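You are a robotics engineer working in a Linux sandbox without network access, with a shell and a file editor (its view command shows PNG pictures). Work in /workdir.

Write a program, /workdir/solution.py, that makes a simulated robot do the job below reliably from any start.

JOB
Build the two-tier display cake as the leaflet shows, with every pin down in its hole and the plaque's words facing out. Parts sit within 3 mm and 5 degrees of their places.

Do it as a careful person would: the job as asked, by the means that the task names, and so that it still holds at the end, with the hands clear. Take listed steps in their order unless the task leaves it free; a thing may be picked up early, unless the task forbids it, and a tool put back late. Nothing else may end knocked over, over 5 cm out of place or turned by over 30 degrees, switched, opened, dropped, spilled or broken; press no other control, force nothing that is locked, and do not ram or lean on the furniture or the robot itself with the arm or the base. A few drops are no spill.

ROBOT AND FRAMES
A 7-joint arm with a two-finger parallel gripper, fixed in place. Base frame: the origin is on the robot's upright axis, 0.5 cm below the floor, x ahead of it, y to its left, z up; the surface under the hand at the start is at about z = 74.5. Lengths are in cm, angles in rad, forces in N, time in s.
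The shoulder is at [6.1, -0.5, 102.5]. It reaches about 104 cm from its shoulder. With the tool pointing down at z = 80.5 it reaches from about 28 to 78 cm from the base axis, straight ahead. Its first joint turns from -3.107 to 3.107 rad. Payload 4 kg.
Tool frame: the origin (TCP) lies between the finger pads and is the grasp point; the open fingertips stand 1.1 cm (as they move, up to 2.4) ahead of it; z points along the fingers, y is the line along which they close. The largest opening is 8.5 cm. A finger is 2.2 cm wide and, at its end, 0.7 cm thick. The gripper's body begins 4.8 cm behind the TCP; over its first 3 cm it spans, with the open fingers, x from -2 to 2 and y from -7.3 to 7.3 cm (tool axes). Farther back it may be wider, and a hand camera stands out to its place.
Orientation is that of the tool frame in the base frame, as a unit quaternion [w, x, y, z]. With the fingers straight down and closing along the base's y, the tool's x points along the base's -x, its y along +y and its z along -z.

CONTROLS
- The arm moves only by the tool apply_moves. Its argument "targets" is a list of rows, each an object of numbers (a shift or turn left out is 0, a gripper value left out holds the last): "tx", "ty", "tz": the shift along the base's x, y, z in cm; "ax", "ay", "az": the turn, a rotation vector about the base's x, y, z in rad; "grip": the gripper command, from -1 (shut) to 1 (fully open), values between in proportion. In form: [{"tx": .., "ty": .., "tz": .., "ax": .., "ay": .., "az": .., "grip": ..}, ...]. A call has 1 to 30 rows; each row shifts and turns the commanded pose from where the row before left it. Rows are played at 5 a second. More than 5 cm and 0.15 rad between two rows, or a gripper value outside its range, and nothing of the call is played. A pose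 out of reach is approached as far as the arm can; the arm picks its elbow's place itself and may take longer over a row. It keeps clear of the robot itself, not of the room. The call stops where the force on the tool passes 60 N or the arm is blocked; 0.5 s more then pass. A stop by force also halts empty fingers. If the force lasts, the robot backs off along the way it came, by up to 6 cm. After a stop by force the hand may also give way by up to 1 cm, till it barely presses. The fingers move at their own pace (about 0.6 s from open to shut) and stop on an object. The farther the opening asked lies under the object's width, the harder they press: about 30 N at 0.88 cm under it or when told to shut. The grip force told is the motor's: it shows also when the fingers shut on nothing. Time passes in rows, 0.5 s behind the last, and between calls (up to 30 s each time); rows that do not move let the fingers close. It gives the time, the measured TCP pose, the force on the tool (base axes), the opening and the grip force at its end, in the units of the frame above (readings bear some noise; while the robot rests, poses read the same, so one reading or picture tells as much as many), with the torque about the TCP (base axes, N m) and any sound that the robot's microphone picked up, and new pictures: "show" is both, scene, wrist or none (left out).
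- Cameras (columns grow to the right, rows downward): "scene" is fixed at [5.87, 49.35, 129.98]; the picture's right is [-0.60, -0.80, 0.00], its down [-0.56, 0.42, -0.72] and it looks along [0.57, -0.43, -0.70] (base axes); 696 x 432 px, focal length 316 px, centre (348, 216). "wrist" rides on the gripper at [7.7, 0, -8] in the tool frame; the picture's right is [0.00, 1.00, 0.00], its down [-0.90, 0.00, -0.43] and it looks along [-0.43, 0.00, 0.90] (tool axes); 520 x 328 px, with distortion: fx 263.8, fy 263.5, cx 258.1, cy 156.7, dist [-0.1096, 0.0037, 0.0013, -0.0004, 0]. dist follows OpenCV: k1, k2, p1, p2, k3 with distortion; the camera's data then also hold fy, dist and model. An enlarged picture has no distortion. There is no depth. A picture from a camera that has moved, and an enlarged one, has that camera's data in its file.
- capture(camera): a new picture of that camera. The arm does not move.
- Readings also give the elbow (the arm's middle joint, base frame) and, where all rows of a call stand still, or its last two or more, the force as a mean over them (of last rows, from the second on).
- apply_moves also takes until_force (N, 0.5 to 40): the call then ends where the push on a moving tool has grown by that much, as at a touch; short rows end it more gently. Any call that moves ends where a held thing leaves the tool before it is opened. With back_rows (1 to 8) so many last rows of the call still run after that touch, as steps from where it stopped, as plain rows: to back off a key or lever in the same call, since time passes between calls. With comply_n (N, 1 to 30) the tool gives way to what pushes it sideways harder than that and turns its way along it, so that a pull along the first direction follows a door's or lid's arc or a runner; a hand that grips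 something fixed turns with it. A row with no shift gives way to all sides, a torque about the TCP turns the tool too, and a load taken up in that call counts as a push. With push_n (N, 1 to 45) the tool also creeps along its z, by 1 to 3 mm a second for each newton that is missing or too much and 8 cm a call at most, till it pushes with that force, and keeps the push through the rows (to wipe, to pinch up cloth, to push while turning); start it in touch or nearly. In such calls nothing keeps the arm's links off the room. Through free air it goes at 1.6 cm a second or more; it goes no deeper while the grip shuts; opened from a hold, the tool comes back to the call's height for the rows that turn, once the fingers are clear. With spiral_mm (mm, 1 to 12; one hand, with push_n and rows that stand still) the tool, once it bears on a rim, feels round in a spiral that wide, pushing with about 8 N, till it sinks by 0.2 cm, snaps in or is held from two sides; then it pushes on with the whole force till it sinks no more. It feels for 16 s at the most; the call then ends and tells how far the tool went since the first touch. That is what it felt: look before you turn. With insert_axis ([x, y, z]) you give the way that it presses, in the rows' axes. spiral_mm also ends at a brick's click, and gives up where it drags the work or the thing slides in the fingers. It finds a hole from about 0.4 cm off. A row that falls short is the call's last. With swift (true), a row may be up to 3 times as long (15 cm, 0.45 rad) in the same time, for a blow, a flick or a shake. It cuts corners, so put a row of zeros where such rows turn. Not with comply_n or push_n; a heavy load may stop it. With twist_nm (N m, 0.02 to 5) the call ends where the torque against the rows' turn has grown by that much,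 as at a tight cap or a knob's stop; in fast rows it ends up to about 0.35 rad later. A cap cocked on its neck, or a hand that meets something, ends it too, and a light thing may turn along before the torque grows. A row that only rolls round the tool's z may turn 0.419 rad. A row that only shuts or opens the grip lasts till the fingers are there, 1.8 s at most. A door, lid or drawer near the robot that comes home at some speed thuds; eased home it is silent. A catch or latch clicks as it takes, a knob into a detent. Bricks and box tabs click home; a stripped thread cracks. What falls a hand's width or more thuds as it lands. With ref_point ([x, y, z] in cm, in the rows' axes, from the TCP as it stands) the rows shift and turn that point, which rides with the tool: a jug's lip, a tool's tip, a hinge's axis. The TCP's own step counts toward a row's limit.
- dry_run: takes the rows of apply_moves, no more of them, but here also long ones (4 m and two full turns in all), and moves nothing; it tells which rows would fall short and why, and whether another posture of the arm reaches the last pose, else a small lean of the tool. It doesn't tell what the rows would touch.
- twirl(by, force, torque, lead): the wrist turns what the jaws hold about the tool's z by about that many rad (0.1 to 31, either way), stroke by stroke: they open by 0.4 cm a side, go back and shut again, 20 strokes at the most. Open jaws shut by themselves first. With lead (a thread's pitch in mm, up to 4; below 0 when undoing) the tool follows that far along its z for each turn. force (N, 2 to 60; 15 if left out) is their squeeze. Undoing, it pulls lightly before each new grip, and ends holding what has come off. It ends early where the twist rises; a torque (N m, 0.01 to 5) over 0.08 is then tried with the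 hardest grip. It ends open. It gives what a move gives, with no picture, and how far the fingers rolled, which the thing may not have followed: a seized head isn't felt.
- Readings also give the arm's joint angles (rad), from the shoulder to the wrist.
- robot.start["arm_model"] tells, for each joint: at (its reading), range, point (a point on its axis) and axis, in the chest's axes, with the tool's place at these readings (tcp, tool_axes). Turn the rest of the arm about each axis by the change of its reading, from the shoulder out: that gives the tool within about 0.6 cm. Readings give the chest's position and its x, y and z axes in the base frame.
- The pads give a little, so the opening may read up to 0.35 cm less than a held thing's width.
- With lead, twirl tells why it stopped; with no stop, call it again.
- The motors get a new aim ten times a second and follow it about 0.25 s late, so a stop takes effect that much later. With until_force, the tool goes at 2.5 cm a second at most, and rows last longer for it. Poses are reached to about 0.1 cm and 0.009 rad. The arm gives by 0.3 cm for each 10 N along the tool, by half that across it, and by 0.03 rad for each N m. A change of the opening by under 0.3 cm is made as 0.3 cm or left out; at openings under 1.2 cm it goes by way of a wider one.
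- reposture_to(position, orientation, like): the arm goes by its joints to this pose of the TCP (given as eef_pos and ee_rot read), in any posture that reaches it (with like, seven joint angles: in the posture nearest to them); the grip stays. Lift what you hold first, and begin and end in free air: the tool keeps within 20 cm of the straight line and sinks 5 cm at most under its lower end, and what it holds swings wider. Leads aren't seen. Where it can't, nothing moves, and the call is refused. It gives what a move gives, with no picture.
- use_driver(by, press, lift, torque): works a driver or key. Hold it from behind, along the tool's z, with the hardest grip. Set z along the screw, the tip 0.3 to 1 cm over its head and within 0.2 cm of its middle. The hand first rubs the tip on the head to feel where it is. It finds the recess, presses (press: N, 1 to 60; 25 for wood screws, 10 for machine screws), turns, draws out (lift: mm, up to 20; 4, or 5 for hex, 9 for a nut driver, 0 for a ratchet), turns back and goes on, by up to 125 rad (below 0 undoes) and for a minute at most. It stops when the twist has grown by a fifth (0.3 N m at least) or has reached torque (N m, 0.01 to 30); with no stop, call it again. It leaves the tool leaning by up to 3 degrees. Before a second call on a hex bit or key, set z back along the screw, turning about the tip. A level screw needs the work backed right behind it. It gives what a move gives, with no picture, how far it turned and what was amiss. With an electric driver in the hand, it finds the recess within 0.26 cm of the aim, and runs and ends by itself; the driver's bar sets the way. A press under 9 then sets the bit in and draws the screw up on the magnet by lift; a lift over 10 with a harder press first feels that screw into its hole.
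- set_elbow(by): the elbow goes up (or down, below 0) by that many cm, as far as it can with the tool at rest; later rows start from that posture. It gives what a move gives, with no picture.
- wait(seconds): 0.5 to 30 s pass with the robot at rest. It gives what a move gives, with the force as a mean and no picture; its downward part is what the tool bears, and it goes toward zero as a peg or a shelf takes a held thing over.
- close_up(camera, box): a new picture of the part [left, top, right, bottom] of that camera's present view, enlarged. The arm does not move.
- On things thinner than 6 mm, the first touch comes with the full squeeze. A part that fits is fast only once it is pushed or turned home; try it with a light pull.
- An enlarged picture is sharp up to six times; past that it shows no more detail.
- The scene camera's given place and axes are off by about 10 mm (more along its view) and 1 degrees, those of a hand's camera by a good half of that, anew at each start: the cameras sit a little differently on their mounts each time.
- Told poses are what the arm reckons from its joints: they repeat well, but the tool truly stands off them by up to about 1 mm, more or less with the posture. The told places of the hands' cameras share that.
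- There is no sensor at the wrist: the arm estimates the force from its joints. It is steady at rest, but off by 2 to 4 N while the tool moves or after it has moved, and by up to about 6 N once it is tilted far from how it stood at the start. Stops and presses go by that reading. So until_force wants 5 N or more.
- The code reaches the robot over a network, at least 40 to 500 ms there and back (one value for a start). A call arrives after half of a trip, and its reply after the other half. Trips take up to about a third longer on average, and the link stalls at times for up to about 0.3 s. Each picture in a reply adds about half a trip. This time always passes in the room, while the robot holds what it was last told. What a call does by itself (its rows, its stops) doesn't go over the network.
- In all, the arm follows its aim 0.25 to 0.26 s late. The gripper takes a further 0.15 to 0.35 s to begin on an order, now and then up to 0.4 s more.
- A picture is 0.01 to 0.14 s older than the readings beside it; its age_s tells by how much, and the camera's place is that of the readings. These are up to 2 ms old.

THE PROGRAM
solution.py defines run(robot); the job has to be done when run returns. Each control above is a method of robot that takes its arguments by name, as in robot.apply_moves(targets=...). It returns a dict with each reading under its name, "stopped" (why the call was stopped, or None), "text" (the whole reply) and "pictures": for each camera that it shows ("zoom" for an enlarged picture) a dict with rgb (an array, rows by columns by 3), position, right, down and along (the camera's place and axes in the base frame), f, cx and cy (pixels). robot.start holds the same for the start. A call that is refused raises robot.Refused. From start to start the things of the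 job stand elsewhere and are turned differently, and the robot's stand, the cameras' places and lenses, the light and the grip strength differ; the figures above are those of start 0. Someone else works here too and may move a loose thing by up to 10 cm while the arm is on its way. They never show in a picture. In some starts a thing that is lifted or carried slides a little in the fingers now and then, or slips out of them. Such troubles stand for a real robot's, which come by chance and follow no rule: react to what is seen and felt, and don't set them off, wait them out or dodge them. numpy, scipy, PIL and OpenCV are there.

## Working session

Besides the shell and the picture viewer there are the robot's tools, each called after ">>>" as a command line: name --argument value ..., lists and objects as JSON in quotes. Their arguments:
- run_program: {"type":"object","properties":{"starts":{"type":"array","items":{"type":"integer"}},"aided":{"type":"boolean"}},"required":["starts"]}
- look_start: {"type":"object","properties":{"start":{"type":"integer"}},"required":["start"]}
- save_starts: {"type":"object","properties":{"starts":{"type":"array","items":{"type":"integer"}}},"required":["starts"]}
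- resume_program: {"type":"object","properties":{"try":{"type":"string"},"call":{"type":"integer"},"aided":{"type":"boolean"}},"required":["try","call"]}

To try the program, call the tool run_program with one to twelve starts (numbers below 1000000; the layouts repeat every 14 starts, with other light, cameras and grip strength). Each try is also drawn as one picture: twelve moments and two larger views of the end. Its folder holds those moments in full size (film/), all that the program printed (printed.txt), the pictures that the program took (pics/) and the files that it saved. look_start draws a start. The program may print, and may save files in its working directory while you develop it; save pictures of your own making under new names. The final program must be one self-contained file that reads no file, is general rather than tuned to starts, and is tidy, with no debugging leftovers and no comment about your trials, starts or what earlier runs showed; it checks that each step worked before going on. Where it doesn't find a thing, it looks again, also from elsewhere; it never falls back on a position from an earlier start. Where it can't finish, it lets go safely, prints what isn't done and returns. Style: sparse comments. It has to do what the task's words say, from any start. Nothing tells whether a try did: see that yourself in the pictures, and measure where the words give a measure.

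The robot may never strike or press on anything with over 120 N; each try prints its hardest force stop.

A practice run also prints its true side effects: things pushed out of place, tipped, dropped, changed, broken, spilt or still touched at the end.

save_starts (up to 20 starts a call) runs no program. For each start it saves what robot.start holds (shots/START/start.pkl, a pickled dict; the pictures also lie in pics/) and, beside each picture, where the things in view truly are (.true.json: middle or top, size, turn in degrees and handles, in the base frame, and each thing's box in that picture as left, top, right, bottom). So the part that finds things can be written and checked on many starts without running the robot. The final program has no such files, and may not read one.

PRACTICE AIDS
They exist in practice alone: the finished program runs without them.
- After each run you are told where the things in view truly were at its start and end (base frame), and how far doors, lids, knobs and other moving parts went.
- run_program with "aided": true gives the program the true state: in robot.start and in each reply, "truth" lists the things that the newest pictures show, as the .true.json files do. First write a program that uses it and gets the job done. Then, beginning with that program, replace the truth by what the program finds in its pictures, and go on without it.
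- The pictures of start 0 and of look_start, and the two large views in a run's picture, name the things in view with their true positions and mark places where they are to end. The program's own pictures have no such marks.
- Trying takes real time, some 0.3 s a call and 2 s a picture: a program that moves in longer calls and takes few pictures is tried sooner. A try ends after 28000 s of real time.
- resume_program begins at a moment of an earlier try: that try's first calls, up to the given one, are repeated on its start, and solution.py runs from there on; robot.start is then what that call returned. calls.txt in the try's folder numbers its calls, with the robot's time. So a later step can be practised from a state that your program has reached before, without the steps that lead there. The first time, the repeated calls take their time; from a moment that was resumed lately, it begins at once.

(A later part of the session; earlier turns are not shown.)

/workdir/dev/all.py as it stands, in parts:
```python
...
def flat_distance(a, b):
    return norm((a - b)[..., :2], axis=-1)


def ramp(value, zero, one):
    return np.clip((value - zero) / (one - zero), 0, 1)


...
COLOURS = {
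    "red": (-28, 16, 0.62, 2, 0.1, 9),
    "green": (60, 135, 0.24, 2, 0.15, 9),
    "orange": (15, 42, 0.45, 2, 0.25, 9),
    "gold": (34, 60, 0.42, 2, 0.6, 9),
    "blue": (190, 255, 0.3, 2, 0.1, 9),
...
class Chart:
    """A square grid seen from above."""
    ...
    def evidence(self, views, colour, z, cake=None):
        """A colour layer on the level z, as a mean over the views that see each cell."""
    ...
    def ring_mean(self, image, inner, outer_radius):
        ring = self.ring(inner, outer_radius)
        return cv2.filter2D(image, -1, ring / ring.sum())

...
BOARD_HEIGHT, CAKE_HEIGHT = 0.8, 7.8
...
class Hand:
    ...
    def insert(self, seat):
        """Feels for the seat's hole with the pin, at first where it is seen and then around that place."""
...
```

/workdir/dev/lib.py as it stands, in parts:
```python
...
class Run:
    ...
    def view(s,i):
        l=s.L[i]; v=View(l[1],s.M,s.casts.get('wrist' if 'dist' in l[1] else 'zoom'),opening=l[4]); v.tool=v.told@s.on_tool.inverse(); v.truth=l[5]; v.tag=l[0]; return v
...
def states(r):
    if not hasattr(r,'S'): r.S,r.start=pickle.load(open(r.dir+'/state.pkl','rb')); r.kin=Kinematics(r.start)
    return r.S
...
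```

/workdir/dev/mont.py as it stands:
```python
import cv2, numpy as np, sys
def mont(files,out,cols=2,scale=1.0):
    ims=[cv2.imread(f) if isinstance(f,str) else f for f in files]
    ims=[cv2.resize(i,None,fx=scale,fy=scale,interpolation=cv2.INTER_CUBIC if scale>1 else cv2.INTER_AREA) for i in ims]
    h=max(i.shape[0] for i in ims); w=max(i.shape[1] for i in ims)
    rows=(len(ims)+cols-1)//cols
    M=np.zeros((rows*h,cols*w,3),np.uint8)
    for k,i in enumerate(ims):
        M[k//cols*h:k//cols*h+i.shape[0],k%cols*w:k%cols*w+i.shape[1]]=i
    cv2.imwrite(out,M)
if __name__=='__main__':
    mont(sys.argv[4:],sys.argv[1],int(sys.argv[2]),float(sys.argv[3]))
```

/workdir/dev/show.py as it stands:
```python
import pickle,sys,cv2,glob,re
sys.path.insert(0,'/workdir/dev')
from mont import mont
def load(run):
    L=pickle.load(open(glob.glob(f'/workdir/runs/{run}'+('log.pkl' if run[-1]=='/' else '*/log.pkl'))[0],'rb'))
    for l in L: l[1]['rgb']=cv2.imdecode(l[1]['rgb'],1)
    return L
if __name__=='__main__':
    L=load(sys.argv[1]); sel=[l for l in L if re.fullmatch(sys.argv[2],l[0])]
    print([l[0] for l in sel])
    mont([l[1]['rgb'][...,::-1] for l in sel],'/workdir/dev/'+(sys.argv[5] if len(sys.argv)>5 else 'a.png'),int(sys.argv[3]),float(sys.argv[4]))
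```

```bash
cd /workdir && cat dev/src/90_*.py; cat dev/x_dev.py; cat dev/ed.py; cat /tmp/t.py
```

```text
# ---------------------------------------------------------------- handling

SQUEEZE = 0.9
FIRM_GRIP = 18.5  # N
HOVER = 7.0
ON_THE_RIM = PIN_LENGTH + 0.12
PROBES = [[(0, 0)], [(0, 0), (0.27, 0), (-0.27, 0)], [(0.14, 0.24), (0.14, -0.24), (-0.14, -0.24), (-0.14, 0.24)],
          [(0, 0), (0.52, 0), (-0.52, 0)]]


def way_up(tool):
    """Upward, along the faces of the pads."""
    return unit(UP - tool.y * tool.y[2])


def centred(kind, in_tool, grasp):
    """A part's pose in the tool frame once the pads have pushed it into line."""
    due = grasp.tool.inverse()
    turn = rot(swing(in_tool.z, in_tool.z * [1, 0, 1])) if kind in (PILLAR, CANDLE) else np.eye(3)
    return kind.about(np.where(LEFT > 0, kind.centre(due), kind.centre(in_tool)), turn @ in_tool.R)


class Hand:
    """Takes, carries and sets down one part at a time."""

    def __init__(self, surveyor):
        self.surveyor, self.mover, self.scene = surveyor, surveyor.mover, surveyor.scene
        self.arm, self.camera, self.kin = surveyor.arm, surveyor.camera, surveyor.kin
        self.part = self.grasp = self.as_taken = None
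        self.pin_seen = False

    def held_pose(self):
        return self.arm.pose @ self.grasp.tool.inverse()

    def hold(self, part, grasp):
        self.part, self.grasp = part, grasp
        self.arm.load = grasp.tool.inverse().carry(part.kind.points) if part else NOTHING

    def go_above(self, tool, relief):
        stops = self.kin.drawn_in(tool.shifted(outer([4.0, 6.0, 8.0, 11.0], way_up(tool))))
        roomy = relief.roomy(stops, self.arm.opening, self.arm.load)
        self.mover.travel(stops[roomy.argmax() if roomy.any() else 2], relief)

    def rise(self, heights, way):
        self.arm.play(self.kin.drawn_in(self.arm.pose.shifted(outer(heights, way)), 0.4))

    def squeeze(self, kind, width):
        """Closes the fingers on a part; on the small cake, which a full grip can crush, no harder than needed."""
        for under in (0.3, 0.42, 0.54, 0.66) if kind is SMALL_CAKE else ():
            self.arm.set_opening(width - under)
            trace("squeeze", under, self.arm.opening, self.arm.grip_force)
            if self.arm.grip_force > FIRM_GRIP:
                return
            self.arm.set_opening(width + 0.4)
        self.arm.set_opening(width - SQUEEZE)

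    def grip(self, part, plan):
        arm, kind, tool = self.arm, part.kind, plan.tool
        arm.set_opening(plan.grasp.width + plan.room)
        self.go_above(tool, self.scene.relief())
        above = arm.pose
        try:
            if not arm.slide(tool.shifted(2.5 * way_up(tool)), until_force=12):
                raise Setback(f"something is in the way to a {kind.name}")
            view = self.camera.close(part.centre, kind.reach + 0.7)
            seen = refit(kind, part.pose, [view], [0.1, 0.1, 0.03, 0.005, 0.005, 0.005], sunk=part.upright)
            if seen is None or norm(kind.centre(seen) - part.centre) > 0.55:
                raise Setback(f"a {kind.name} has been moved")
            shift = kind.centre(seen) - part.centre
            trace("last look", shift @ tool.R)
            flat = kind in (PLAQUE, CANDLE) and not part.upright  # the fingertips have to brush the ground
            part.pose, tool = part.pose.shifted(shift), tool.shifted(shift - 0.15 * flat * UP)
            arm.play(tool.shifted(outer(np.linspace(2.3, 0, 8), way_up(tool))), until_force=8)
            if not arm.stopped and norm(arm.pose.p - tool.p) > 0.25:
                arm.slide(tool, 0.3, until_force=8)
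            if norm(arm.pose.p - tool.p) > 0.5:
                raise Setback(f"the fingers did not get down to a {kind.name}")
            if arm.stopped and not flat:
                arm.slide(arm.pose.shifted(0.2 * UP))
            narrowest = kind.width(kind.middle) if kind.round else plan.grasp.width
            self.squeeze(kind, narrowest)
            trace("gripped", arm.opening, plan.grasp.width, arm.grip_force, (arm.pose.p - tool.p) @ tool.R)
            if not narrowest - 0.5 < arm.opening < plan.grasp.width + 0.45:
                arm.set_opening(max(arm.opening, plan.grasp.width) + plan.room)
                raise Setback(f"the fingers missed a {kind.name}")
        except Setback:
            arm.slide(above)
            raise
        self.scene.loose.remove(part)
        self.scene.lost_at.pop(kind, None)
        in_tool = centred(kind, arm.pose.inverse() @ part.pose, plan.grasp)
        self.hold(part, Grasp(in_tool.inverse(), min(plan.grasp.width, arm.opening + 0.25)))
        self.as_taken, self.pin_seen = self.grasp, False

    def lift(self):
        self.rise([0.3, 0.7, 1.2, 1.8, 2.8, 4.0], UP)

    def has_part(self):
        if self.part and self.arm.slipped:
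            self.arm.set_opening(self.arm.asked)
        if self.part and (self.arm.opening < self.grasp.width - 0.55 or self.arm.grip_force < 1.5):
            self.scene.lost_at[self.part.kind] = self.arm.pose.p
            self.hold(None, None)
        return self.part is not None

    def check_grasp(self):
        """Sees how the part lies in the fingers now."""
        arm, kind = self.arm, self.part.kind
        if not self.has_part():
            raise Setback(f"a {kind.name} slipped out of the fingers")
        view = self.camera.close(kind.centre(self.held_pose()), kind.reach + 0.5)
        pose = arm.pose @ self.as_taken.tool.inverse()
        seen = refit_held(kind, pose, view)
        trace("in hand", Part(kind, seen or pose), seen and (kind.centre(seen) - kind.centre(pose)) @ arm.pose.R, seen and np.degrees(rotvec(seen.R @ pose.R.T) @ arm.pose.R))
        if seen:
            self.hold(self.part, Grasp(seen.inverse() @ arm.pose, self.grasp.width))
        self.pin_seen |= not kind.round or pin_evidence(kind, self.held_pose()[None], view)[0] > 0.05

    def planner(self):
        return Planner(self.kin, self.scene, self.part, spare=0.4)

    def feel_down(self, pose, start):
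        """Lowers the held part to a pose, gently from a height on; gives the height at which it touched."""
        arm, tool, end = self.arm, pose @ self.grasp.tool, -1.0
        above = tool.shifted(max(arm.pose.p[2] - tool.p[2] - 4.5, start + 0.2) * UP)
        if arm.play([*line(arm.pose, above, 2), *line(above, tool.shifted((start + 0.1) * UP), 2)], until_force=12):
            arm.play(tool.shifted(outer(np.arange(start, end, -0.12), UP)), until_force=6)
        trace("felt", arm.pose.p - tool.p, bool(arm.stopped), "F")
        height = arm.pose.p[2] - tool.p[2]
        if not arm.stopped and height > end + 0.35:
            arm.slide(arm.pose.shifted((height - end) * UP))
            return height + 0.1
        return height if arm.stopped else np.inf

    def press(self, pose):
        """Pushes the held part gently down toward a pose as long as it gives way; gives the height that is left."""
        arm, tool = self.arm, pose @ self.grasp.tool
        for _ in range(6):
            height = arm.pose.p[2]
            arm.slide(Pose(at_height(tool.p, height - (0.5 if self.part.kind is CANDLE else 0.65)), tool.R), 0.2)
            trace("press", arm.pose.p - tool.p, "F")
            if height - arm.pose.p[2] < 0.1:
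                break
        return arm.pose.p[2] - tool.p[2]

    def let_go(self):
        arm = self.arm
        arm.set_opening(max(arm.opening, self.grasp.width) + RELEASE_ROOM)
        self.hold(None, None)
        self.rise([0.4, 1.0, 1.8, 2.8, 4.2, 6.0], way_up(arm.pose))

    def put_down(self, first_choice):
        kind, planner = self.part.kind, self.planner()
        for rest in planner.places_to_put_down(self.grasp, first_choice):
            self.go_above(rest @ self.grasp.tool, planner.relief)
            if self.feel_down(rest, 0.7 if rest.z[2] < 0.9 else PIN_LENGTH + 0.5) < 0.72:
                self.scene.loose.insert(0, Part(kind, rest))
                return self.let_go()
            self.lift()
            self.check_grasp()
        raise Setback(f"there is no place to put a {kind.name} down")

    def see_cake(self, relief):
        """Checks the cake's place from above a seat; the small cake hides it there, so that is moved to each side."""
        above, views = self.arm.pose, [self.camera.wide()]
        if self.part.kind is SMALL_CAKE:
            for side in (-1, 1):
                with suppress(Setback):
                    self.mover.travel(self.kin.drawn_in(above.shifted(side * 11 * above.y + 3 * UP)), relief)
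                    views.append(self.camera.wide())
            self.mover.travel(above, relief)
        return self.scene.track_cake(views)

    def hover(self, seat, turn):
        """Brings the part over its seat and looks at both; gives the pose that the part is to take."""
        scene, kind = self.scene, self.part.kind
        for looked_around in (False, True):
            planner = self.planner()
            cost, turned = planner.seating((scene.pose_of(seat) @ Pose(R=rot_z(turn)))[None], self.grasp[None])
            if cost.min() == np.inf:
                raise Setback(f"a {kind.name} cannot be seated as it is held")
            on_cake = scene.cake.inverse() @ turned[0, 0]
            above = (turned[0, 0] @ self.grasp.tool).shifted((HOVER - min(seat.place[2], 0)) * UP)
            self.mover.travel(self.kin.drawn_in(above), planner.relief)
            if self.see_cake(planner.relief) or looked_around:
                self.check_grasp()
                return scene.cake @ on_cake
            if kind is SMALL_CAKE:  # it would swing in the fingers while the hand looks around
                raise Setback("the large cake has been moved")
            self.surveyor.find_cake_again()

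    def find_hidden_pins(self, seat):
        """The turn in which the small cake's pins, set a little aside, meet the pillars' rims; and at what height."""
        found = []
        for turn in rad([0, 60]):
            found.append((self.feel_down(self.hover(seat, turn) @ Pose(R=rot_z(rad(13.5))), PIN_LENGTH + 0.6), turn))
            self.lift()
            if found[-1][0] == np.inf:
                raise Setback("the small cake finds no pillars under it")
            if found[-1][0] > 0.8:
                break
        return max(found)

    def insert(self, seat):
        """Feels for the seat's hole with the pin, at first where it is seen and then around that place."""
        arm, kind = self.arm, self.part.kind
        rim, turn = self.find_hidden_pins(seat) if kind is SMALL_CAKE else (ON_THE_RIM, 0.0)
        for offsets in PROBES:
            seen = self.hover(seat, turn)
            if not self.pin_seen:
                raise Setback(f"the pin of a {kind.name} does not point down")
            across = unit(at_height(arm.pose.y, 0))
            for goal in seen.shifted(offsets @ np.array([np.cross(UP, across), across])):
                depth = rim - self.feel_down(goal, rim + 0.4)
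                if depth > (-0.3 if kind is CANDLE else 0.2):
                    depth = rim - self.press(goal)
                if depth > (0.25 if kind is CANDLE else 0.58):  # a candle that sticks would lift the small cake
                    return self.leave(seat, goal)
                if depth < -0.5:
                    break
                arm.slide(arm.pose.shifted((0.55 + max(depth, 0)) * UP), 0.4)
            self.lift()
        raise Setback(f"a {kind.name} does not go into its seat")

    def leave(self, seat, goal):
        """Lets the part go in its seat and sees whether it is home."""
        kind = self.part.kind
        self.let_go()
        view = self.camera.close(kind.centre(goal), kind.reach + 0.7)
        pose = refit(kind, goal, [view], [0.05, 0.05, 0.2, 0.01, 0.01, 0.01], sunk=True)
        seat.filled = pose is not None and self.scene.is_home(seat, pose)
        trace("seated", seat.filled, Part(kind, goal), pose and pose.p - goal.p)
        if not seat.filled:
            self.scene.loose.insert(0, Part(kind, goal))


# ---------------------------------------------------------------- the job

class Builder:
    """Works through the leaflet."""

    def __init__(self, surveyor):
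        self.surveyor, self.scene, self.hand = surveyor, surveyor.scene, Hand(surveyor)

    def plan(self, part, seats):
        plan = Planner(self.surveyor.kin, self.scene, part).plan(seats)
        if plan.cost > 8:
            tight = Planner(self.surveyor.kin, self.scene, part, spare=0.6).plan(seats)
            plan = tight if tight.cost + 3 < plan.cost else plan
        trace("plan", plan)
        return plan

    def advance(self, seats):
        """Takes one part a step closer to one of some empty seats of its kind."""
        scene, hand, kind = self.scene, self.hand, seats[0].kind
        part = next((part for part in scene.loose if part.kind is kind), None)
        if part is None:
            raise Setback(f"no loose {kind.name} is in sight")
        self.surveyor.measure(part)
        scene.loose.remove(part)
        seat = scene.seat_under(kind, part.pose)
        if seat and scene.is_home(seat, part.pose):
            seat.filled = True
            return
        scene.loose.append(part)
        plan = self.plan(part, [seat] if seat else seats)
        if plan.cost == np.inf:
            seat, (part, plan) = None, self.obstacle_beside(part, seats)
        hand.grip(part, plan)
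        if seat:
            goal = Pose(scene.pose_of(seat).p, rot(swing(part.pose.z, UP)) @ part.pose.R)
            hand.press(goal)
            return hand.leave(seat, goal)
        hand.lift()
        hand.check_grasp()
        if plan.seat:
            return hand.insert(plan.seat)
        hand.put_down(plan.rest)

    def obstacle_beside(self, part, seats):
        """A neighbour of a part that can be moved away, with the plan for that."""
        for other in sorted(self.scene.loose, key=lambda other: flat_distance(other.centre, part.centre)):
            if other is not part and flat_distance(other.centre, part.centre) < 7 + other.kind.reach:
                self.surveyor.measure(other)
                if (plan := self.plan(other, seats if other.kind is part.kind else [])).cost < np.inf:
                    return other, plan
        raise Setback(f"a {part.kind.name} cannot be gripped where it lies")

    def recover(self):
        if self.hand.has_part():
            self.hand.put_down(self.hand.part.pose)
        self.surveyor.survey()

    def fill(self, kind):
        seats, setback = [seat for seat in self.scene.seats if seat.kind is kind], None
        for _ in range(8 + 5 * len(seats)):
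            empty = [seat for seat in seats if not seat.filled]
            if not empty:
                return
            try:
                if setback:
                    self.recover()
                setback = self.advance(empty)
            except Setback as error:
                setback = error
                trace("SETBACK", error)
        raise Setback(setback or f"a {kind.name} could not be seated")

    def undone(self):
        return [seat for seat in self.scene.seats if not seat.filled]

    def build(self):
        for _ in range(3):
            for kind in dict.fromkeys(seat.kind for seat in self.undone()):
                self.fill(kind)
            self.surveyor.inspect()
            if not self.undone():
                return

    def withdraw(self):
        """Sets down whatever is still held and takes the hand away from the cake."""
        hand, scene = self.hand, self.scene
        with suppress(Setback):
            if hand.has_part():
                hand.put_down(hand.part.pose)
        for spot in scene.open_spots(None, hand.kin.shoulder):
            with suppress(Setback):
                above = Pose(spot + 24 * UP, rot_z(bearing(spot - hand.kin.shoulder)) @ TOOL_DOWN)
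                hand.mover.travel(hand.kin.drawn_in(above), scene.relief())
                if hand.has_part():
                    hand.arm.slide(Pose(spot, above.R), 0.4, until_force=6)
                    hand.let_go()
                return


def run(robot):
    arm = Arm(robot)
    surveyor = Surveyor(Mover(arm, Camera(robot, arm), Kinematics(robot.start)))
    try:
        surveyor.set_up(View(robot.start["pictures"]["scene"], Mount()))
    except Setback as error:
        return print(f"Nothing is done: {error}.")
    trace("scene", surveyor)
    builder = Builder(surveyor)
    try:
        builder.build()
    except Setback as error:
        print(f"Stopped: {error}.")
    finally:
        builder.withdraw()
    missing = ", ".join(seat.kind.name for seat in builder.undone())
    print(f"Not in place: {missing}." if missing else "The cake is built.")


import pickle, time, sys, traceback
MAXSB=3; SB=[]
class Abort(BaseException): pass
LOG=[]; SPY=[None]; STATE=[]; SV=[None]; CONS=sys.stdout
np.set_printoptions(precision=2,suppress=True,linewidth=200)
class Spy:
    def __init__(s,robot):
        s.r=robot; s.start=robot.start; s.Refused=robot.Refused; s.n=0; s.opening=robot.start['gripper_width']; s.truth=robot.start.get('truth'); s.t=0; s.last=robot.start
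        for k,p in robot.start['pictures'].items(): s.keep('start_'+k,p)
    def keep(s,tag,p):
        q=dict(p); q['rgb']=cv2.imencode('.png',p['rgb'])[1]; LOG.append((tag,q,s.n,None,s.opening,s.truth))
    def __getattr__(s,name):
        def f(**k):
            try: r=getattr(s.r,name)(**k)
            except s.Refused as e: trace('REFUSED',name,str(e)[:150]); raise
            s.n+=1; s.opening=r.get('gripper_width',s.opening); s.t=r.get('t',s.t)
            if 'ft_force' in r: s.last=r
            if name in('reposture_to','set_elbow'): trace(name,np.array(r['joint angles']))
            if r.get('stopped') and (k.get('until_force',0)!=6 or 'left' in r['stopped']): trace('STOP',r['stopped'][:150],r.get('eef_pos'),'F')
            for l in r.get('text','').split('\n'):
                if 'short' in l and name=='apply_moves': trace('SHORT',l[max(l.index('short')-60,0):][:200])
                if 'sound' in l.lower() or 'heard' in l.lower(): trace('SOUND',l[:150])
            for p in (r.get('pictures') or {}).values():
                s.truth=r.get('truth'); s.keep('/'.join(x.name for x in traceback.extract_stack()[-4:-1]),p); p['index']=len(LOG)-1
            return r
        return f
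TNAME={'strawberry':'wax strawberry','pillar':'cake pillar','candle':'birthday candle','small cake':'small display cake','plaque':'plaque'}
TMID={'strawberry':.95,'pillar':1.9,'candle':2.15,'small cake':3.7,'plaque':.95}
def xtilt(p): return round(float(np.degrees(angle_between(p.z,UP))),1)
def xfmt(a):
    if isinstance(a,str) and a=='F': return 'F'+str(np.array(SPY[0].last['ft_force']).round(1))
    if isinstance(a,Part):
        s=f'{a.kind.name} {a.centre} tilt {xtilt(a.pose)}'; c=a.pose.p+a.pose.z*TMID.get(a.kind.name,.7)
        T=[t for t in (SPY[0].truth or []) if TNAME.get(a.kind.name,a.kind.name) in t['name'] and 'centre' in t]
        if T:
            t=min(T,key=lambda t:norm(t['centre']-c)); s+=f" <true {np.array(t['centre'])-c} tilt {t.get('tilt')}>"
        return s
    if isinstance(a,Plan):
        if a.cost==np.inf: return 'NONE'
        g=a.grasp.tool
        return f"cost {a.cost:.2f} lean {180-xtilt(a.tool):.0f} gamma {np.degrees(np.arctan2(-g.x[2],-g.z[2])):.0f} skew {np.degrees(np.arcsin(g.y[2])):.0f} gc {a.grasp.cost:.2f} room {a.room} "+(f'seat {a.seat.place}' if a.seat else f'HOP {a.rest.p} tilt {xtilt(a.rest)}')
    if isinstance(a,Surveyor):
        SV[0]=a; return f'{a.scene.cake.p} {np.degrees(bearing(a.scene.cake.x)):.1f} '+'; '.join(f'{p.kind.name[:5]}{p.centre.round(1)}' for p in a.scene.loose)
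    return str(a)
def trace(*a):
    s=f'[{SPY[0].n} p{len(LOG)-1} t{SPY[0].t:.0f}] '+' '.join(xfmt(x) for x in a); print(s,flush=True)
    if a[0] in('SETBACK','END'): print(s[:160],file=CONS)
    if a[0]=='SETBACK':
        SB.append(sum(s.filled for s in SV[0].scene.seats))
        if SB.count(SB[-1])>=MAXSB: raise Abort
    if SV[0] and a[0] in('scene','plan','SETBACK','in hand','track','measured','seated','END','stock'):
        sc=SV[0].scene; P=lambda p:p and (p.p,p.R); c=SV[0].camera
        STATE.append(dict(tag=a[0],n=SPY[0].n,pic=len(LOG)-1,cake=P(sc.cake),table=sc.table,leaflet=P(sc.leaflet),filled=[s.filled for s in sc.seats],loose=[(p.kind.name,P(p.pose),p.measured) for p in sc.loose],
            part=[(x.kind.name,P(x.pose)) for x in a if isinstance(x,Part)],arm=(P(SV[0].arm.pose),SV[0].arm.joints,SV[0].arm.opening,SV[0].arm.load),
            maps=(sc.chart.corner,[cv2.imencode('.png',(m*8.).astype(np.uint8))[1] for m in(sc.racks,sc.furniture,sc.bare)],list(sc.known_top)) if a[0] in('scene','stock') else None))
        if a[0]=='scene': np.save('cal.npy',np.r_[c.mount.shift,rotvec(c.mount.turn),sc.cake.p,bearing(sc.cake.x),c.casts['wrist'],c.casts['zoom'],c.on_tool.p,rotvec(c.on_tool.R)])
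xrun=run
def run(robot):
    sys.stdout=open('out.txt','w'); SPY[0]=robot=Spy(robot); t=time.time()
    try: xrun(robot)
    except Abort: pass
    except Exception: traceback.print_exc(file=sys.stdout); print(traceback.format_exc()[-300:],file=CONS)
    trace('END',SV[0] and sum(s.filled for s in SV[0].scene.seats),'real',round(time.time()-t),'cpu',round(time.process_time()))
    pickle.dump(LOG,open('log.pkl','wb')); pickle.dump((STATE,{k:v for k,v in robot.start.items() if k!='pictures'}),open('state.pkl','wb')); sys.stdout.flush()
def sub(p,a,b,c=1):
    import glob
    p=glob.glob('/workdir/dev/src/'+p+'*')[0]; s=open(p).read(); assert a in s,(p,a); open(p,'w').write(s.replace(a,b) if c==0 else s.replace(a,b,c))
def cut(p,a,b,new):
    "replace from marker a up to (not including) marker b"
    import glob
    p=glob.glob('/workdir/dev/src/'+p+'*')[0]; s=open(p).read(); i=s.index(a); j=s.index(b,i+1) if b else len(s); open(p,'w').write(s[:i]+new+s[j:])
import sys; sys.path.insert(0,'/workdir/dev')
from lib import *
Chart.STEP=.5
ch=Chart(30*AHEAD,90); H=74.5+np.array([-2.4,0,2]); area=(abs(norm(ch.points,axis=-1)-68)<32)&(abs(bearing(ch.points))<1.7)
COLOURS['g2']=(27,60,.3,2,.6,9); COLOURS['g3']=(22,60,.3,2,.8,9)
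def sc(views,c,name,H=H):
    o=0
    for table in H:
        gold=ch.evidence(views,name,table+BOARD_HEIGHT); cream=ramp(ch.evidence(views,'light',table+CAKE_HEIGHT),.85,1.1)*(1-ch.evidence(views,name,table+CAKE_HEIGHT))
        o=np.maximum(o,(ch.ring_mean(gold,10.2,11.9)-ch.ring_mean(gold,12.1,13.8))*ramp(ch.ring_mean(cream,0,8),.1,.4)*area)
    d=flat_distance(ch.points,c); return o[d<6].max(),o[d>8].max()
R=[]
for d in sorted(glob.glob('/workdir/runs/02[1234]*')):
    if not os.path.exists(d+'/cal.npy'): continue
    r=Run(os.path.basename(d)); la=[i for i,l in enumerate(r.L) if 'look_at/wide' in l[0]][-4:]; S=states(r); V3=[r.view(i) for i in la]
    R.append([sc(V3,S[-1]['cake'][0],n,[r.table]) for n in('gold','g2','g3')]); R[-1][2][0]<.3 and print(d[-11:],la,len(r.L),S[-1]['cake'][0],np.array(R[-1][2]),ch.read(ch.ring_mean(ch.evidence(V3,'light',r.table+7.8),0,8),S[-1]['cake'][0])); continue
    r.M.set(np.zeros(6)); r.casts={}; i0=[i for i in(0,1) if 'scene' in r.L[i][0]][0]; V=[r.view(i) for i in range(2,20) if 'sweep' in r.L[i][0]]; S=View(r.L[i0][1],Mount())
    R.append(np.array([sc([S],r.cake.p,n) for n in('gold','g2','g3')]+[sc(V,r.cake.p,n) for n in('gold','g2','g3')]+row))
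R=np.array(R); print('true lowest\n',np.sort(R[...,0],0)[:4],'\nfalse highest\n',np.sort(R[...,1],0)[-2:],'\nmargin\n',np.sort(R[...,0]-R[...,1],0)[:3])
```

```bash
cd /workdir && cat dev/src/50_*.py dev/src/76_*.py; cat dev/lib.py
```

```text
# ---------------------------------------------------------------- maps

class Chart:
    """A square grid seen from above."""
    STEP = 0.25

    def __init__(self, middle, half):
        self.count = int(2 * half / self.STEP) + 1
        self.corner = at_height(middle - half, 0)
        self.points = self.point(np.indices((self.count, self.count)).transpose(1, 2, 0))

    def point(self, cells):
        return self.corner + self.STEP * (cells @ np.eye(2, 3))

    def read(self, image, points):
        cells = np.clip(np.rint((points - self.corner)[..., :2] / self.STEP).astype(int), 0, self.count - 1)
        return image[cells[..., 0], cells[..., 1]]

    def window(self, middle, radius):
        low, high = (np.maximum((middle - self.corner + r) / self.STEP, 0).astype(int) for r in (-radius, radius))
        return np.s_[low[0]:high[0] + 2, low[1]:high[1] + 2]

    def evidence(self, views, colour, z, cake=None):
        """A colour layer on the level z, as a mean over the views that see each cell."""
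        points = at_height(self.points, z)
        total, seen = np.zeros((2, self.count, self.count), np.float32)
        for view in views:
            pixels = view.project(points)
            weight = view.sample(view.free, pixels)
            if cake is not None:
                share = np.maximum(cake[2] - points[..., 2:], 0) / (view.origin[2] - points[..., 2:])
                weight *= (share[..., 0] == 0) | (flat_distance(points + share * (view.origin - points), cake) > 9.4)
            total += weight * view.sample(view.layer(colour), pixels)
            seen += weight
        return np.where(seen > 0.5, total / np.maximum(seen, 0.5), np.float32(colour == "light"))

    def ring(self, inner, outer_radius):
        reach = int(outer_radius / self.STEP)
        radius = self.STEP * np.hypot(*np.mgrid[-reach:reach + 1, -reach:reach + 1])
        return ((radius >= inner) & (radius <= outer_radius)).astype(np.uint8)

    def ring_mean(self, image, inner, outer_radius):
        ring = self.ring(inner, outer_radius)
        return cv2.filter2D(image, -1, ring / ring.sum())

    def peaks(self, score, least, apart, most):
        """The best places of a score, as (score, point)."""
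        score, found = score.copy(), []
        while score.max() > least and len(found) < most:
            found.append((score.max(), self.points.reshape(-1, 3)[score.argmax()]))
            window = self.window(found[-1][1], apart)
            score[window] *= flat_distance(self.points[window], found[-1][1]) > apart
        return found


@lru_cache(maxsize=None)
def hand_points(opening, coarse):
    spacings = (1.5, 3.0, 3.8) if coarse else (0.6, 1.5, 2.0)
    fingers, linkage, body = (np.vstack([box_points(box, spacing) for box in boxes])
                              for boxes, spacing in zip(hand_boxes(opening), spacings))
    wrist = (abs(body[:, :2]).max(1) == 3.8)
    body[wrist, :2] = 3.9 * unit(body[wrist, :2])
    return fingers, np.r_[linkage, body]


class Relief:
    """The height of everything in the way, widened by three margins; spare scales the two small ones."""

    def __init__(self, chart, heights, spare=1.0):
        self.chart, self.spare = chart, spare
        self.tight, self.near, self.far = (cv2.dilate(heights.astype(np.float32), chart.ring(0, margin))
                                           for margin in (0.25 * spare, 0.8 * spare, 2.5))

    def gap(self, heights, points):
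        return (points[..., 2] - self.chart.read(heights, points)).min(-1)

    def crowding(self, tool, width, room):
        """0 where a closing hand has ample room, more where it is close to things, infinite where it hits them."""
        fingers, rest = hand_points(round(width + room, 1), False)
        shut = hand_points(round(width, 1), False)[0]
        fingers, rest = tool.carry(np.r_[fingers, shut[shut[:, 2] == shut[:, 2].max()]]), tool.carry(rest)
        hits = (self.gap(self.tight, fingers) < 0.3 * self.spare - 0.2) | (self.gap(self.near, rest) < 0.6 * self.spare)
        close = ramp(self.gap(self.near, fingers), 0.25, -0.3) + ramp(self.gap(self.far, rest), 2.0, -1.0)
        return np.where(hits, np.inf, close)

    def roomy(self, tool, opening, load=NOTHING, margin=2.0):
        points = np.vstack(hand_points(round(opening, 1), True) + (load,))
        return self.gap(self.far if margin > 1 else self.near, tool.carry(points)) > margin

    def in_sight(self, point, eyes):
        line_of_sight = point + unit(eyes - point)[..., None, :] * np.arange(3.5, 20)[:, None]
        return self.gap(self.near, line_of_sight) > 0.5


# ---------------------------------------------------------------- what is known of the table

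@dataclass(eq=False)
class Part:
    """A loose part; until it is measured, its pose is rough and its turn unknown."""
    kind: Kind
    pose: Pose
    measured: bool = False

    @property
    def centre(self):
        return self.kind.centre(self.pose)

    @property
    def upright(self):
        return self.pose.z[2] > 0.9


@dataclass(eq=False)
class Seat:
    """A part's place, in the large cake's frame."""
    kind: Kind
    place: np.ndarray
    filled: bool = False


def leaflet_steps():
    places = {PLAQUE: [SLOT], STRAWBERRY: FRUIT_HOLES[0::3], GREEN_BALL: FRUIT_HOLES[1::3],
              ORANGE_BALL: FRUIT_HOLES[2::3], PILLAR: PILLAR_HOLES, SMALL_CAKE: [UPPER_TIER],
              CANDLE: UPPER_TIER + CANDLE_HOLES}
    return [Seat(kind, place) for kind in places for place in places[kind]]


class Scene:
    """The large cake with its seats, the loose parts, and what else stands on the table."""

    def __init__(self, cake, leaflet):
        self.cake, self.leaflet, self.table = cake, leaflet, cake.p[2] - CAKE_HEIGHT
        self.chart = Chart(cake.p, 72)
        self.seats, self.loose, self.false_finds = leaflet_steps(), [], []
        self.plaque_stand, self.lost_at = None, {}
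        self.racks = self.furniture = np.zeros(self.chart.points.shape[:2], np.float32)
        self.bare, self.known_top = self.racks > 0, [cake.p]
        if leaflet is not None:
            self.known_top += list(leaflet.carry(outer([-0.5, 0.5], LEAFLET_WIDTH * LEFT)))

    def pose_of(self, seat):
        return self.cake @ Pose(seat.place)

    def ground(self, point):
        from_cake = flat_distance(point, self.cake.p)
        return self.table + (CAKE_HEIGHT if from_cake < 9 else BOARD_HEIGHT if from_cake < 12 else self.chart.read(self.racks, point))

    def seat_under(self, kind, pose):
        """The seat whose hole holds the pin of a part at this pose, or None."""
        for seat in self.seats:
            off = self.pose_of(seat).inverse() @ pose
            if seat.kind is kind and norm(off.p[:2]) < 0.4 and abs(off.p[2]) < 0.85 and off.z[2] > 0.95 \
                    and (kind is not PLAQUE or off.x[0] > 0.99):
                return seat
        return None

    def is_home(self, seat, pose):
        off = seat.kind.centre(pose) - seat.kind.centre(self.pose_of(seat))
        return norm(off[:2]) < 0.28 and -0.45 < off[2] < 0.24 and angle_between(pose.z, UP) < rad(4.5)

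    def landmarks(self):
        """The seats on the uppermost top."""
        upper = any(seat.filled for seat in self.seats if seat.kind is SMALL_CAKE)
        return [seat for seat in self.seats if (seat.kind is CANDLE) == upper and seat.kind.symmetry > 3]

    def track_cake(self, views):
        """Refines the cake's pose by its holes and the parts in them; false if they are not where expected."""
        self.cake = Pose(at_height(self.cake.p, self.table + CAKE_HEIGHT), self.cake.R)
        marks, expected = [], 0
        for view in views:
            seats = [seat for seat in self.landmarks() if view.sees(self.pose_of(seat).p[None])[0]]
            expected += len(seats)
            marks += seen_holes(view, np.array([self.pose_of(seat).p for seat in seats if not seat.filled]), 0.9)
            for seat in filter(lambda seat: seat.filled, seats):
                due, foot = self.pose_of(seat), Pose(min(seat.kind.middle, 1.25) * UP)
                if pose := refit(seat.kind, due, [view], [0.3, 0.3, 0.03, 0.02, 0.02, 0.01], sunk=True):
                    marks.append((view, (due @ foot).p, view.project((pose @ foot).p)))
        if len(marks) < 2:
            return False
        move, misses = fit_marks(marks, self.cake.p, np.array([1, 1, 0.08, 1e-5, 1e-5, 0.015]))
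        trace("track", len(marks), expected, (move @ self.cake).p - self.cake.p, np.sort(misses)[-4:])
        if (misses < 0.2).sum() < max(2, 0.45 * expected):
            return False
        self.cake = move @ self.cake
        return True

    def match_cake(self, views, top):
        """Takes the pose near a rough middle in which most of the cake's holes and fruit show."""
        turns = self.cake.R @ rot_z(rad(np.arange(-58, 59, 2)))
        guesses, score = Pose.gather([Pose(square(top, 1.8, 0.2)[:, None], turns)]), 0
        for view in views:
            holes = view.holes(top)
            for seat in self.seats:
                places = (guesses @ Pose(seat.place)).p
                if seat.filled and seat.kind.round:
                    rim = places[:, None] + seat.kind.middle * UP + 1.1 * heading(circle(8))
                    score += view.sample(view.layer(seat.kind.body.colour), view.project(rim)).mean(1)
                elif not seat.filled and seat in self.landmarks() and len(holes):
                    score += ramp(flat_distance(places[:, None], view.on_level(holes, places[0, 2])).min(1), 0.8, 0)
        self.cake = guesses[np.argmax(score)]

    def take_stock(self, views):
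        """Lists the furniture and the missing parts anew from a survey."""
        finder = Finder(views, self.chart, self.cake.p, self.leaflet)
        searches = {PLAQUE: (finder.standing_plaques, lambda: finder.lying_plaques(self.lost_at.get(PLAQUE))),
                    STRAWBERRY: (lambda: finder.fruit("red"),),
                    GREEN_BALL: (lambda: finder.fruit("green"),),
                    ORANGE_BALL: (lambda: finder.fruit("bright orange"), lambda: finder.fruit("orange")),
                    PILLAR: (finder.standing_pillars, finder.lying_pillars),
                    SMALL_CAKE: (finder.small_cakes,),
                    CANDLE: (finder.standing_candles, finder.lying_candles)}
        self.loose = sorted((part for kind in searches for part in self.choose(kind, searches[kind])),
                            key=lambda part: (not part.upright, norm(part.centre[:2])))
        self.known_top += [part.centre for part in self.loose if part.kind is not PILLAR]
        self.bare, self.racks = finder.bare > 0.6, RACK_HEIGHT * finder.racks
        self.furniture = np.maximum(self.racks, 9.0 * (self.chart.ring_mean(finder.on_table, 0, 8) < 0.01))
        if self.leaflet is not None:
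            behind, aside, _ = self.leaflet.inverse().carry(self.chart.points).transpose(2, 0, 1)
            slope = np.minimum(behind * np.tan(LEAFLET_SLOPE), LEAFLET_HEIGHT)
            self.furniture = np.maximum(self.furniture, slope * (abs(aside) < LEAFLET_WIDTH / 2 + 0.6) * (behind < 22))

    def choose(self, kind, searches):
        """The likeliest finds of a kind, as many as there are empty seats for it."""
        def trust(find):
            score, part = find
            misses = sum(other.kind is kind and other.upright == part.upright and flat_distance(other.centre, part.centre) < 2.5
                         for other in self.false_finds)
            return score - 0.7 * misses - 0.5 * ramp(flat_distance(part.centre, self.cake.p), 48, 68)

        seats = [seat for seat in self.seats if seat.kind is kind]
        taken = [kind.centre(self.pose_of(seat)) for seat in seats if seat.filled]
        finds = [(score - 0.7 * rank, Part(kind, kind.about(middle.p, middle.R)))
                 for rank, search in enumerate(searches) if len(taken) < len(seats) for score, middle in search()]
        for _, part in sorted(finds, key=trust, reverse=True):
            if len(taken) < len(seats) and all(flat_distance(part.centre, other) > 1.6 for other in taken):
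                taken.append(part.centre)
                yield part

    def heights(self, without=None):
        chart, heights = self.chart, (self.table + self.furniture).astype(np.float32)

        def stamp(points):
            corners = cv2.convexHull(np.rint(16 * (points - chart.corner)[:, 1::-1] / chart.STEP).astype(np.int32))
            covered = cv2.fillConvexPoly(np.zeros(heights.shape, np.uint8), corners, 1, shift=4) > 0
            heights[covered] = np.maximum(heights[covered], points[:, 2].max())

        for radius, z in ((12.0, BOARD_HEIGHT), (9.5, 1.5), (9.0, CAKE_HEIGHT)):
            stamp(at_height(self.cake.p + radius * heading(circle(60)), self.table + z))
        stamp(self.cake.carry(SLOT + box_points([-0.8, 0.8, -3, 3, -1, 0])))
        for part in self.loose + [Part(seat.kind, self.pose_of(seat), True) for seat in self.seats if seat.filled]:
            if part is without:
                continue
            if part.measured or part.upright and part.kind in (PILLAR, CANDLE, SMALL_CAKE):
                for piece in part.kind.pieces:
                    stamp(part.pose.carry(piece.points))
            else:
                stamp(part.centre + 1.6 * UP + part.kind.reach * heading(circle(24)))
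        return heights

    def relief(self, without=None, spare=1.0):
        return Relief(self.chart, self.heights(without), spare)

    def open_spots(self, without, shoulder):
        """The roomiest places on the table that the arm reaches well."""
        chart, heights = self.chart, self.heights(without) - self.table

        def distance_in(area):
            return chart.STEP * cv2.distanceTransform(area.astype(np.uint8), cv2.DIST_L2, 5)

        hull = cv2.convexHull(((np.array(self.known_top) - chart.corner)[:, 1::-1] / chart.STEP).astype(np.int32))
        top = cv2.fillConvexPoly(np.zeros(heights.shape, np.uint8), hull, 1)
        beyond = distance_in(top == 0)
        free = distance_in((heights < 0.2) & (chart.ring_mean(self.bare.astype(np.float32), 0, 1.5) > 0.3))
        score = (np.minimum(free, 10) + 0.4 * np.minimum(distance_in(heights < 4), 20) - 0.25 * beyond
                 - 0.5 * np.maximum(abs(flat_distance(chart.points, shoulder) - 56) - 11, 0))
        safe = (free > 3.6) & (beyond < 14) & ((free > 8) | (distance_in(top) > 1))
        return [at_height(point, self.table) for _, point in chart.peaks(score * safe, 0, 8, 8)]


import sys,glob,time,os; sys.path.insert(0,'/workdir/dev')
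from show import load
from mont import mont
exec(compile(''.join(open(f).read() for f in sorted(glob.glob('/workdir/dev/src/*.py'))),'/workdir/dev/all.py','exec'))
open('/workdir/dev/all.py','w').write(''.join(open(f).read() for f in sorted(glob.glob('/workdir/dev/src/*.py'))))
np.set_printoptions(precision=2,suppress=True,linewidth=200)
class Run:
    def __init__(s,name):
        s.dir=glob.glob(f'/workdir/runs/{name}')[0]; s.L=load(os.path.basename(s.dir)+'/'); s.M=Mount(); s.casts={}
        s.on_tool=Pose(np.array([7.75,0,-8.12]),rot([-.348,-.349,1.542]))
        if os.path.exists(s.dir+'/cal.npy'):
            x=np.load(s.dir+'/cal.npy'); s.M.set(x[:6]); s.cake=Pose(x[6:9],rot_z(x[9])); s.table=x[8]-7.8; s.casts={'wrist':x[10:13],'zoom':x[13:16]}; s.on_tool=Pose(x[16:19],rot(x[19:22]))
    def view(s,i):
        l=s.L[i]; v=View(l[1],s.M,s.casts.get('wrist' if 'dist' in l[1] else 'zoom'),opening=l[4]); v.tool=v.told@s.on_tool.inverse(); v.truth=l[5]; v.tag=l[0]; return v
def bgr(v): return np.ascontiguousarray(v.picture['rgb'][...,::-1])
def mark(im,px,c=(255,0,255),r=2):
    for p in np.reshape(px,(-1,2)): cv2.circle(im,(int(p[0]*16),int(p[1]*16)),int(r*16),c,-1 if r<3 else 1,cv2.LINE_AA,4)
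    return im
def out(ims,cols,scale=1,name='a'): mont(ims,f'/workdir/dev/{name}.png',cols,scale)
if os.path.exists('/workdir/dev/a.png'): os.remove('/workdir/dev/a.png')
def overlay(kind,pose,v,reach=.1,crop=None):
    im=bgr(v)
    if pose is not None:
        P,N,num,E,w=find_edges(kind,pose,v,reach); mark(im,v.project(pose.carry(P)),(255,0,255),1.2); mark(im,E[w>.5],(0,255,255),.8)
    if crop and pose is not None:
        c=v.project(kind.centre(pose)); k=crop/2/(kind.reach*1.15*v.scale(kind.centre(pose)))
        im=cv2.warpAffine(im,np.array([[k,0,crop/2-k*c[0]],[0,k,crop/2-k*c[1]]]),(crop,crop))
    elif crop: im=cv2.resize(im[:,96:424],(crop,crop))
    return im
def tilt(p): return round(float(np.degrees(np.arccos(np.clip(p.z[2],-1,1)))),1)
def learn(make,x0,cases,rounds=4,sig=.3):
    """cases: list of [pose, views]; fits shape parameters by tangent planes"""
    x=np.array(x0,float)
    for it in range(rounds):
        kind=make(x); obs=[]
        for ci,c in enumerate(cases):
            for v in c[1]:
                P,N,num,E,w=find_edges(kind,c[0],v,.22 if it<2 else .12); T=N@[[0,1],[-1,0]]
                n=unit(np.cross(v.ray(E-T),v.ray(E+T))); n*=np.sign(dot(n,v.ray(E+N)-v.ray(E)))[:,None]; obs.append((ci,v.origin,n,num,w))
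        nx=len(x); nc=len(cases)
        def res(z):
            k=make(z[:nx]); o=[]; D=z[nx:nx+6*nc].reshape(-1,6); S=z[nx+6*nc:].reshape(-1,3)
            for (ci,O,n,num,w),s in zip(obs,S):
                p=Pose(cases[ci][0].p+D[ci,:3],rot(D[ci,3:])@cases[ci][0].R)
                for j,pc in enumerate(k.pieces): o.append(((p.carry(pc.points)-O+s)@n[num==j].T).max(0)*w[num==j])
            return np.concatenate(o+[(z[:nx]-x0)*.03/sig,D.ravel()*.03,S.ravel()*1.5])
        r=least_squares(res,np.r_[x,np.zeros(6*nc+3*len(obs))],loss='cauchy',f_scale=.03,diff_step=None,max_nfev=15); x=r.x[:nx]; D=r.x[nx:nx+6*nc].reshape(-1,6)
        for c,d in zip(cases,D): c[0]=Pose(c[0].p+d[:3],rot(d[3:])@c[0].R)
    print(x.round(3).tolist(),np.median(abs(r.fun)).round(4),[(c[0].p,tilt(c[0])) for c in cases]); return make(x)
def trace(*a): pass
def fplan(a):
    if a.cost==np.inf: return 'NONE'
    g=a.grasp.tool
    return f"cost {a.cost:.2f} lean {180-tilt(a.tool):.0f} gamma {np.degrees(np.arctan2(-g.x[2],-g.z[2])):.0f} skew {np.degrees(np.arcsin(g.y[2])):.0f} gc {a.grasp.cost:.2f} room {a.room} "+(f'seat {a.seat.place}' if a.seat else f'HOP {a.rest.p} tilt {tilt(a.rest)}')
import pickle
KINDS={k.name:k for k in (PLAQUE,STRAWBERRY,GREEN_BALL,ORANGE_BALL,PILLAR,CANDLE,SMALL_CAKE)}
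def states(r):
    if not hasattr(r,'S'): r.S,r.start=pickle.load(open(r.dir+'/state.pkl','rb')); r.kin=Kinematics(r.start)
    return r.S
def scene_at(r,n,tag=None):
    S=[s for s in states(r) if s['n']<=n]; s=[s for s in S if tag in(None,s['tag'])][-1]; m=[x['maps'] for x in S if x['maps']][-1]
    sc=Scene(Pose(*S[0]['cake']),s['leaflet'] and Pose(*s['leaflet'])); sc.cake=Pose(*s['cake'])
    sc.racks,sc.furniture,b=[cv2.imdecode(x,0)/8. for x in m[1]]; sc.bare=b>0; sc.known_top=m[2]
    for seat,f in zip(sc.seats,s['filled']): seat.filled=f
    sc.loose=[Part(KINDS[k],Pose(*p),me) for k,p,me in s['loose']]; return sc,s
def layout(n):
    d=pickle.load(open('/workdir/dev/scenes.pkl','rb'))[n]; sc=Scene(Pose(*d['cake']),Pose(*d['leaflet']))
    sc.racks,sc.furniture,b=[cv2.imdecode(x,0)/8. for x in d['maps']]; sc.bare=b>0; sc.known_top=d['top']
    sc.loose=[Part(KINDS[k],Pose(*p),me) for k,p,me in d['loose']]; return sc
def KIN():
    return Kinematics(pickle.load(open('/workdir/runs/018_start36/state.pkl','rb'))[1])
```

```bash
cd /workdir && cat > /tmp/t.py <<'E'
import sys; sys.path.insert(0,'/workdir/dev')
from lib import *
COLOURS['gold']=(22,60,.3,2,.8,9)
def sc(views,c,table):
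    ch=Chart(c,35)
    gold=ch.evidence(views,'gold',table+BOARD_HEIGHT); light=ch.evidence(views,'light',table+CAKE_HEIGHT); g2=(1-ch.evidence(views,'gold',table+CAKE_HEIGHT))
    rim=(ch.ring_mean(gold,10.2,11.9)-ch.ring_mean(gold,12.1,13.8)); d=flat_distance(ch.points,c); R=[]
    for o in (rim, rim*ramp(ch.ring_mean(ramp(light,.5,.8)*g2,0,8),.1,.4), rim*ramp(ch.ring_mean(ramp(light,.85,1.1)*g2,0,8),.1,.4)):
        R+=[o[d<6].max(),d.ravel()[(o*(d<6)).argmax()],o[(d>8)&(d<22)].max()]
    return R
R=[]
for d in sorted(glob.glob('/workdir/runs/02[1234]*')):
    if not os.path.exists(d+'/cal.npy'): continue
    r=Run(os.path.basename(d)); la=[i for i,l in enumerate(r.L) if 'look_at/wide' in l[0]][-4:]; S=states(r); V3=[r.view(i) for i in la]
    R.append(sc(V3,S[-1]['cake'][0],r.table)); print(d[-11:],sum(S[-1]['filled']),np.array(R[-1]))
E
python3 /tmp/t.py
```

```text
021_start29 15 [0.5  0.25 0.07 0.5  0.25 0.07 0.5  0.25 0.05]
021_start31 20 [0.56 0.   0.06 0.56 0.   0.06 0.   5.93 0.05]
021_start34 20 [0.61 0.   0.06 0.61 0.   0.06 0.16 0.9  0.06]
021_start35 0 [0.43 0.   0.19 0.43 0.   0.19 0.43 0.   0.07]
021_start36 20 [ 0.54  0.    0.07  0.54  0.    0.07  0.   49.5   0.06]
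021_start37 8 [0.59 0.   0.1  0.59 0.   0.1  0.59 0.   0.08]
021_start38 20 [0.55 0.   0.07 0.55 0.   0.07 0.01 1.46 0.07]
021_start39 5 [0.51 0.   0.1  0.51 0.   0.1  0.51 0.   0.05]
021_start40 12 [0.49 0.   0.06 0.49 0.   0.06 0.49 0.   0.06]
021_start41 6 [0.5  0.   0.12 0.5  0.   0.12 0.5  0.   0.07]
022_start29 20 [0.54 0.   0.07 0.54 0.   0.07 0.32 0.   0.05]
022_start35 20 [0.43 0.   0.14 0.43 0.   0.14 0.16 0.   0.14]
022_start37 12 [0.55 0.   0.1  0.55 0.   0.1  0.55 0.   0.1 ]
022_start39 6 [0.51 0.   0.11 0.51 0.   0.11 0.51 0.   0.06]
022_start40 20 [0.49 0.   0.06 0.49 0.   0.06 0.01 5.94 0.06]
022_start41 8 [0.54 0.   0.12 0.54 0.   0.12 0.54 0.   0.06]
022_start42 20 [0.55 0.   0.09 0.55 0.   0.09 0.26 0.25 0.09]
022_start44 19 [0.45 0.   0.22 0.45 0.   0.22 0.35 0.   0.11]
023_start37 7 [0.55 0.   0.09 0.55 0.   0.09 0.55 0.   0.07]
023_start44 8 [0.43 0.   0.23 0.43 0.   0.15 0.43 0.   0.08]
023_start45 7 [0.49 0.   0.1  0.49 0.   0.1  0.49 0.   0.08]
023_start46 8 [0.54 0.   0.07 0.54 0.   0.07 0.54 0.   0.04]
023_start47 8 [0.51 0.   0.07 0.51 0.   0.07 0.51 0.   0.05]
023_start48 6 [0.47 0.   0.11 0.47 0.   0.11 0.47 0.   0.05]
024_start49 20 [0.54 0.   0.06 0.54 0.   0.06 0.07 1.06 0.06]
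024_start50 13 [0.55 0.   0.07 0.55 0.   0.07 0.55 0.   0.05]
024_start52 20 [0.53 0.   0.07 0.53 0.   0.07 0.05 1.06 0.07]
024_start54 0 [0.54 0.   0.06 0.54 0.   0.06 0.54 0.   0.06]
024_start56 20 [0.54 0.   0.1  0.54 0.   0.1  0.26 0.   0.1 ]
024_start58 20 [0.57 0.   0.06 0.57 0.   0.06 0.18 0.   0.06]
024_start59 20 [0.46 0.   0.06 0.46 0.   0.06 0.   5.86 0.06]
024_start60 20 [0.41 0.   0.04 0.41 0.   0.04 0.01 5.76 0.04]
```

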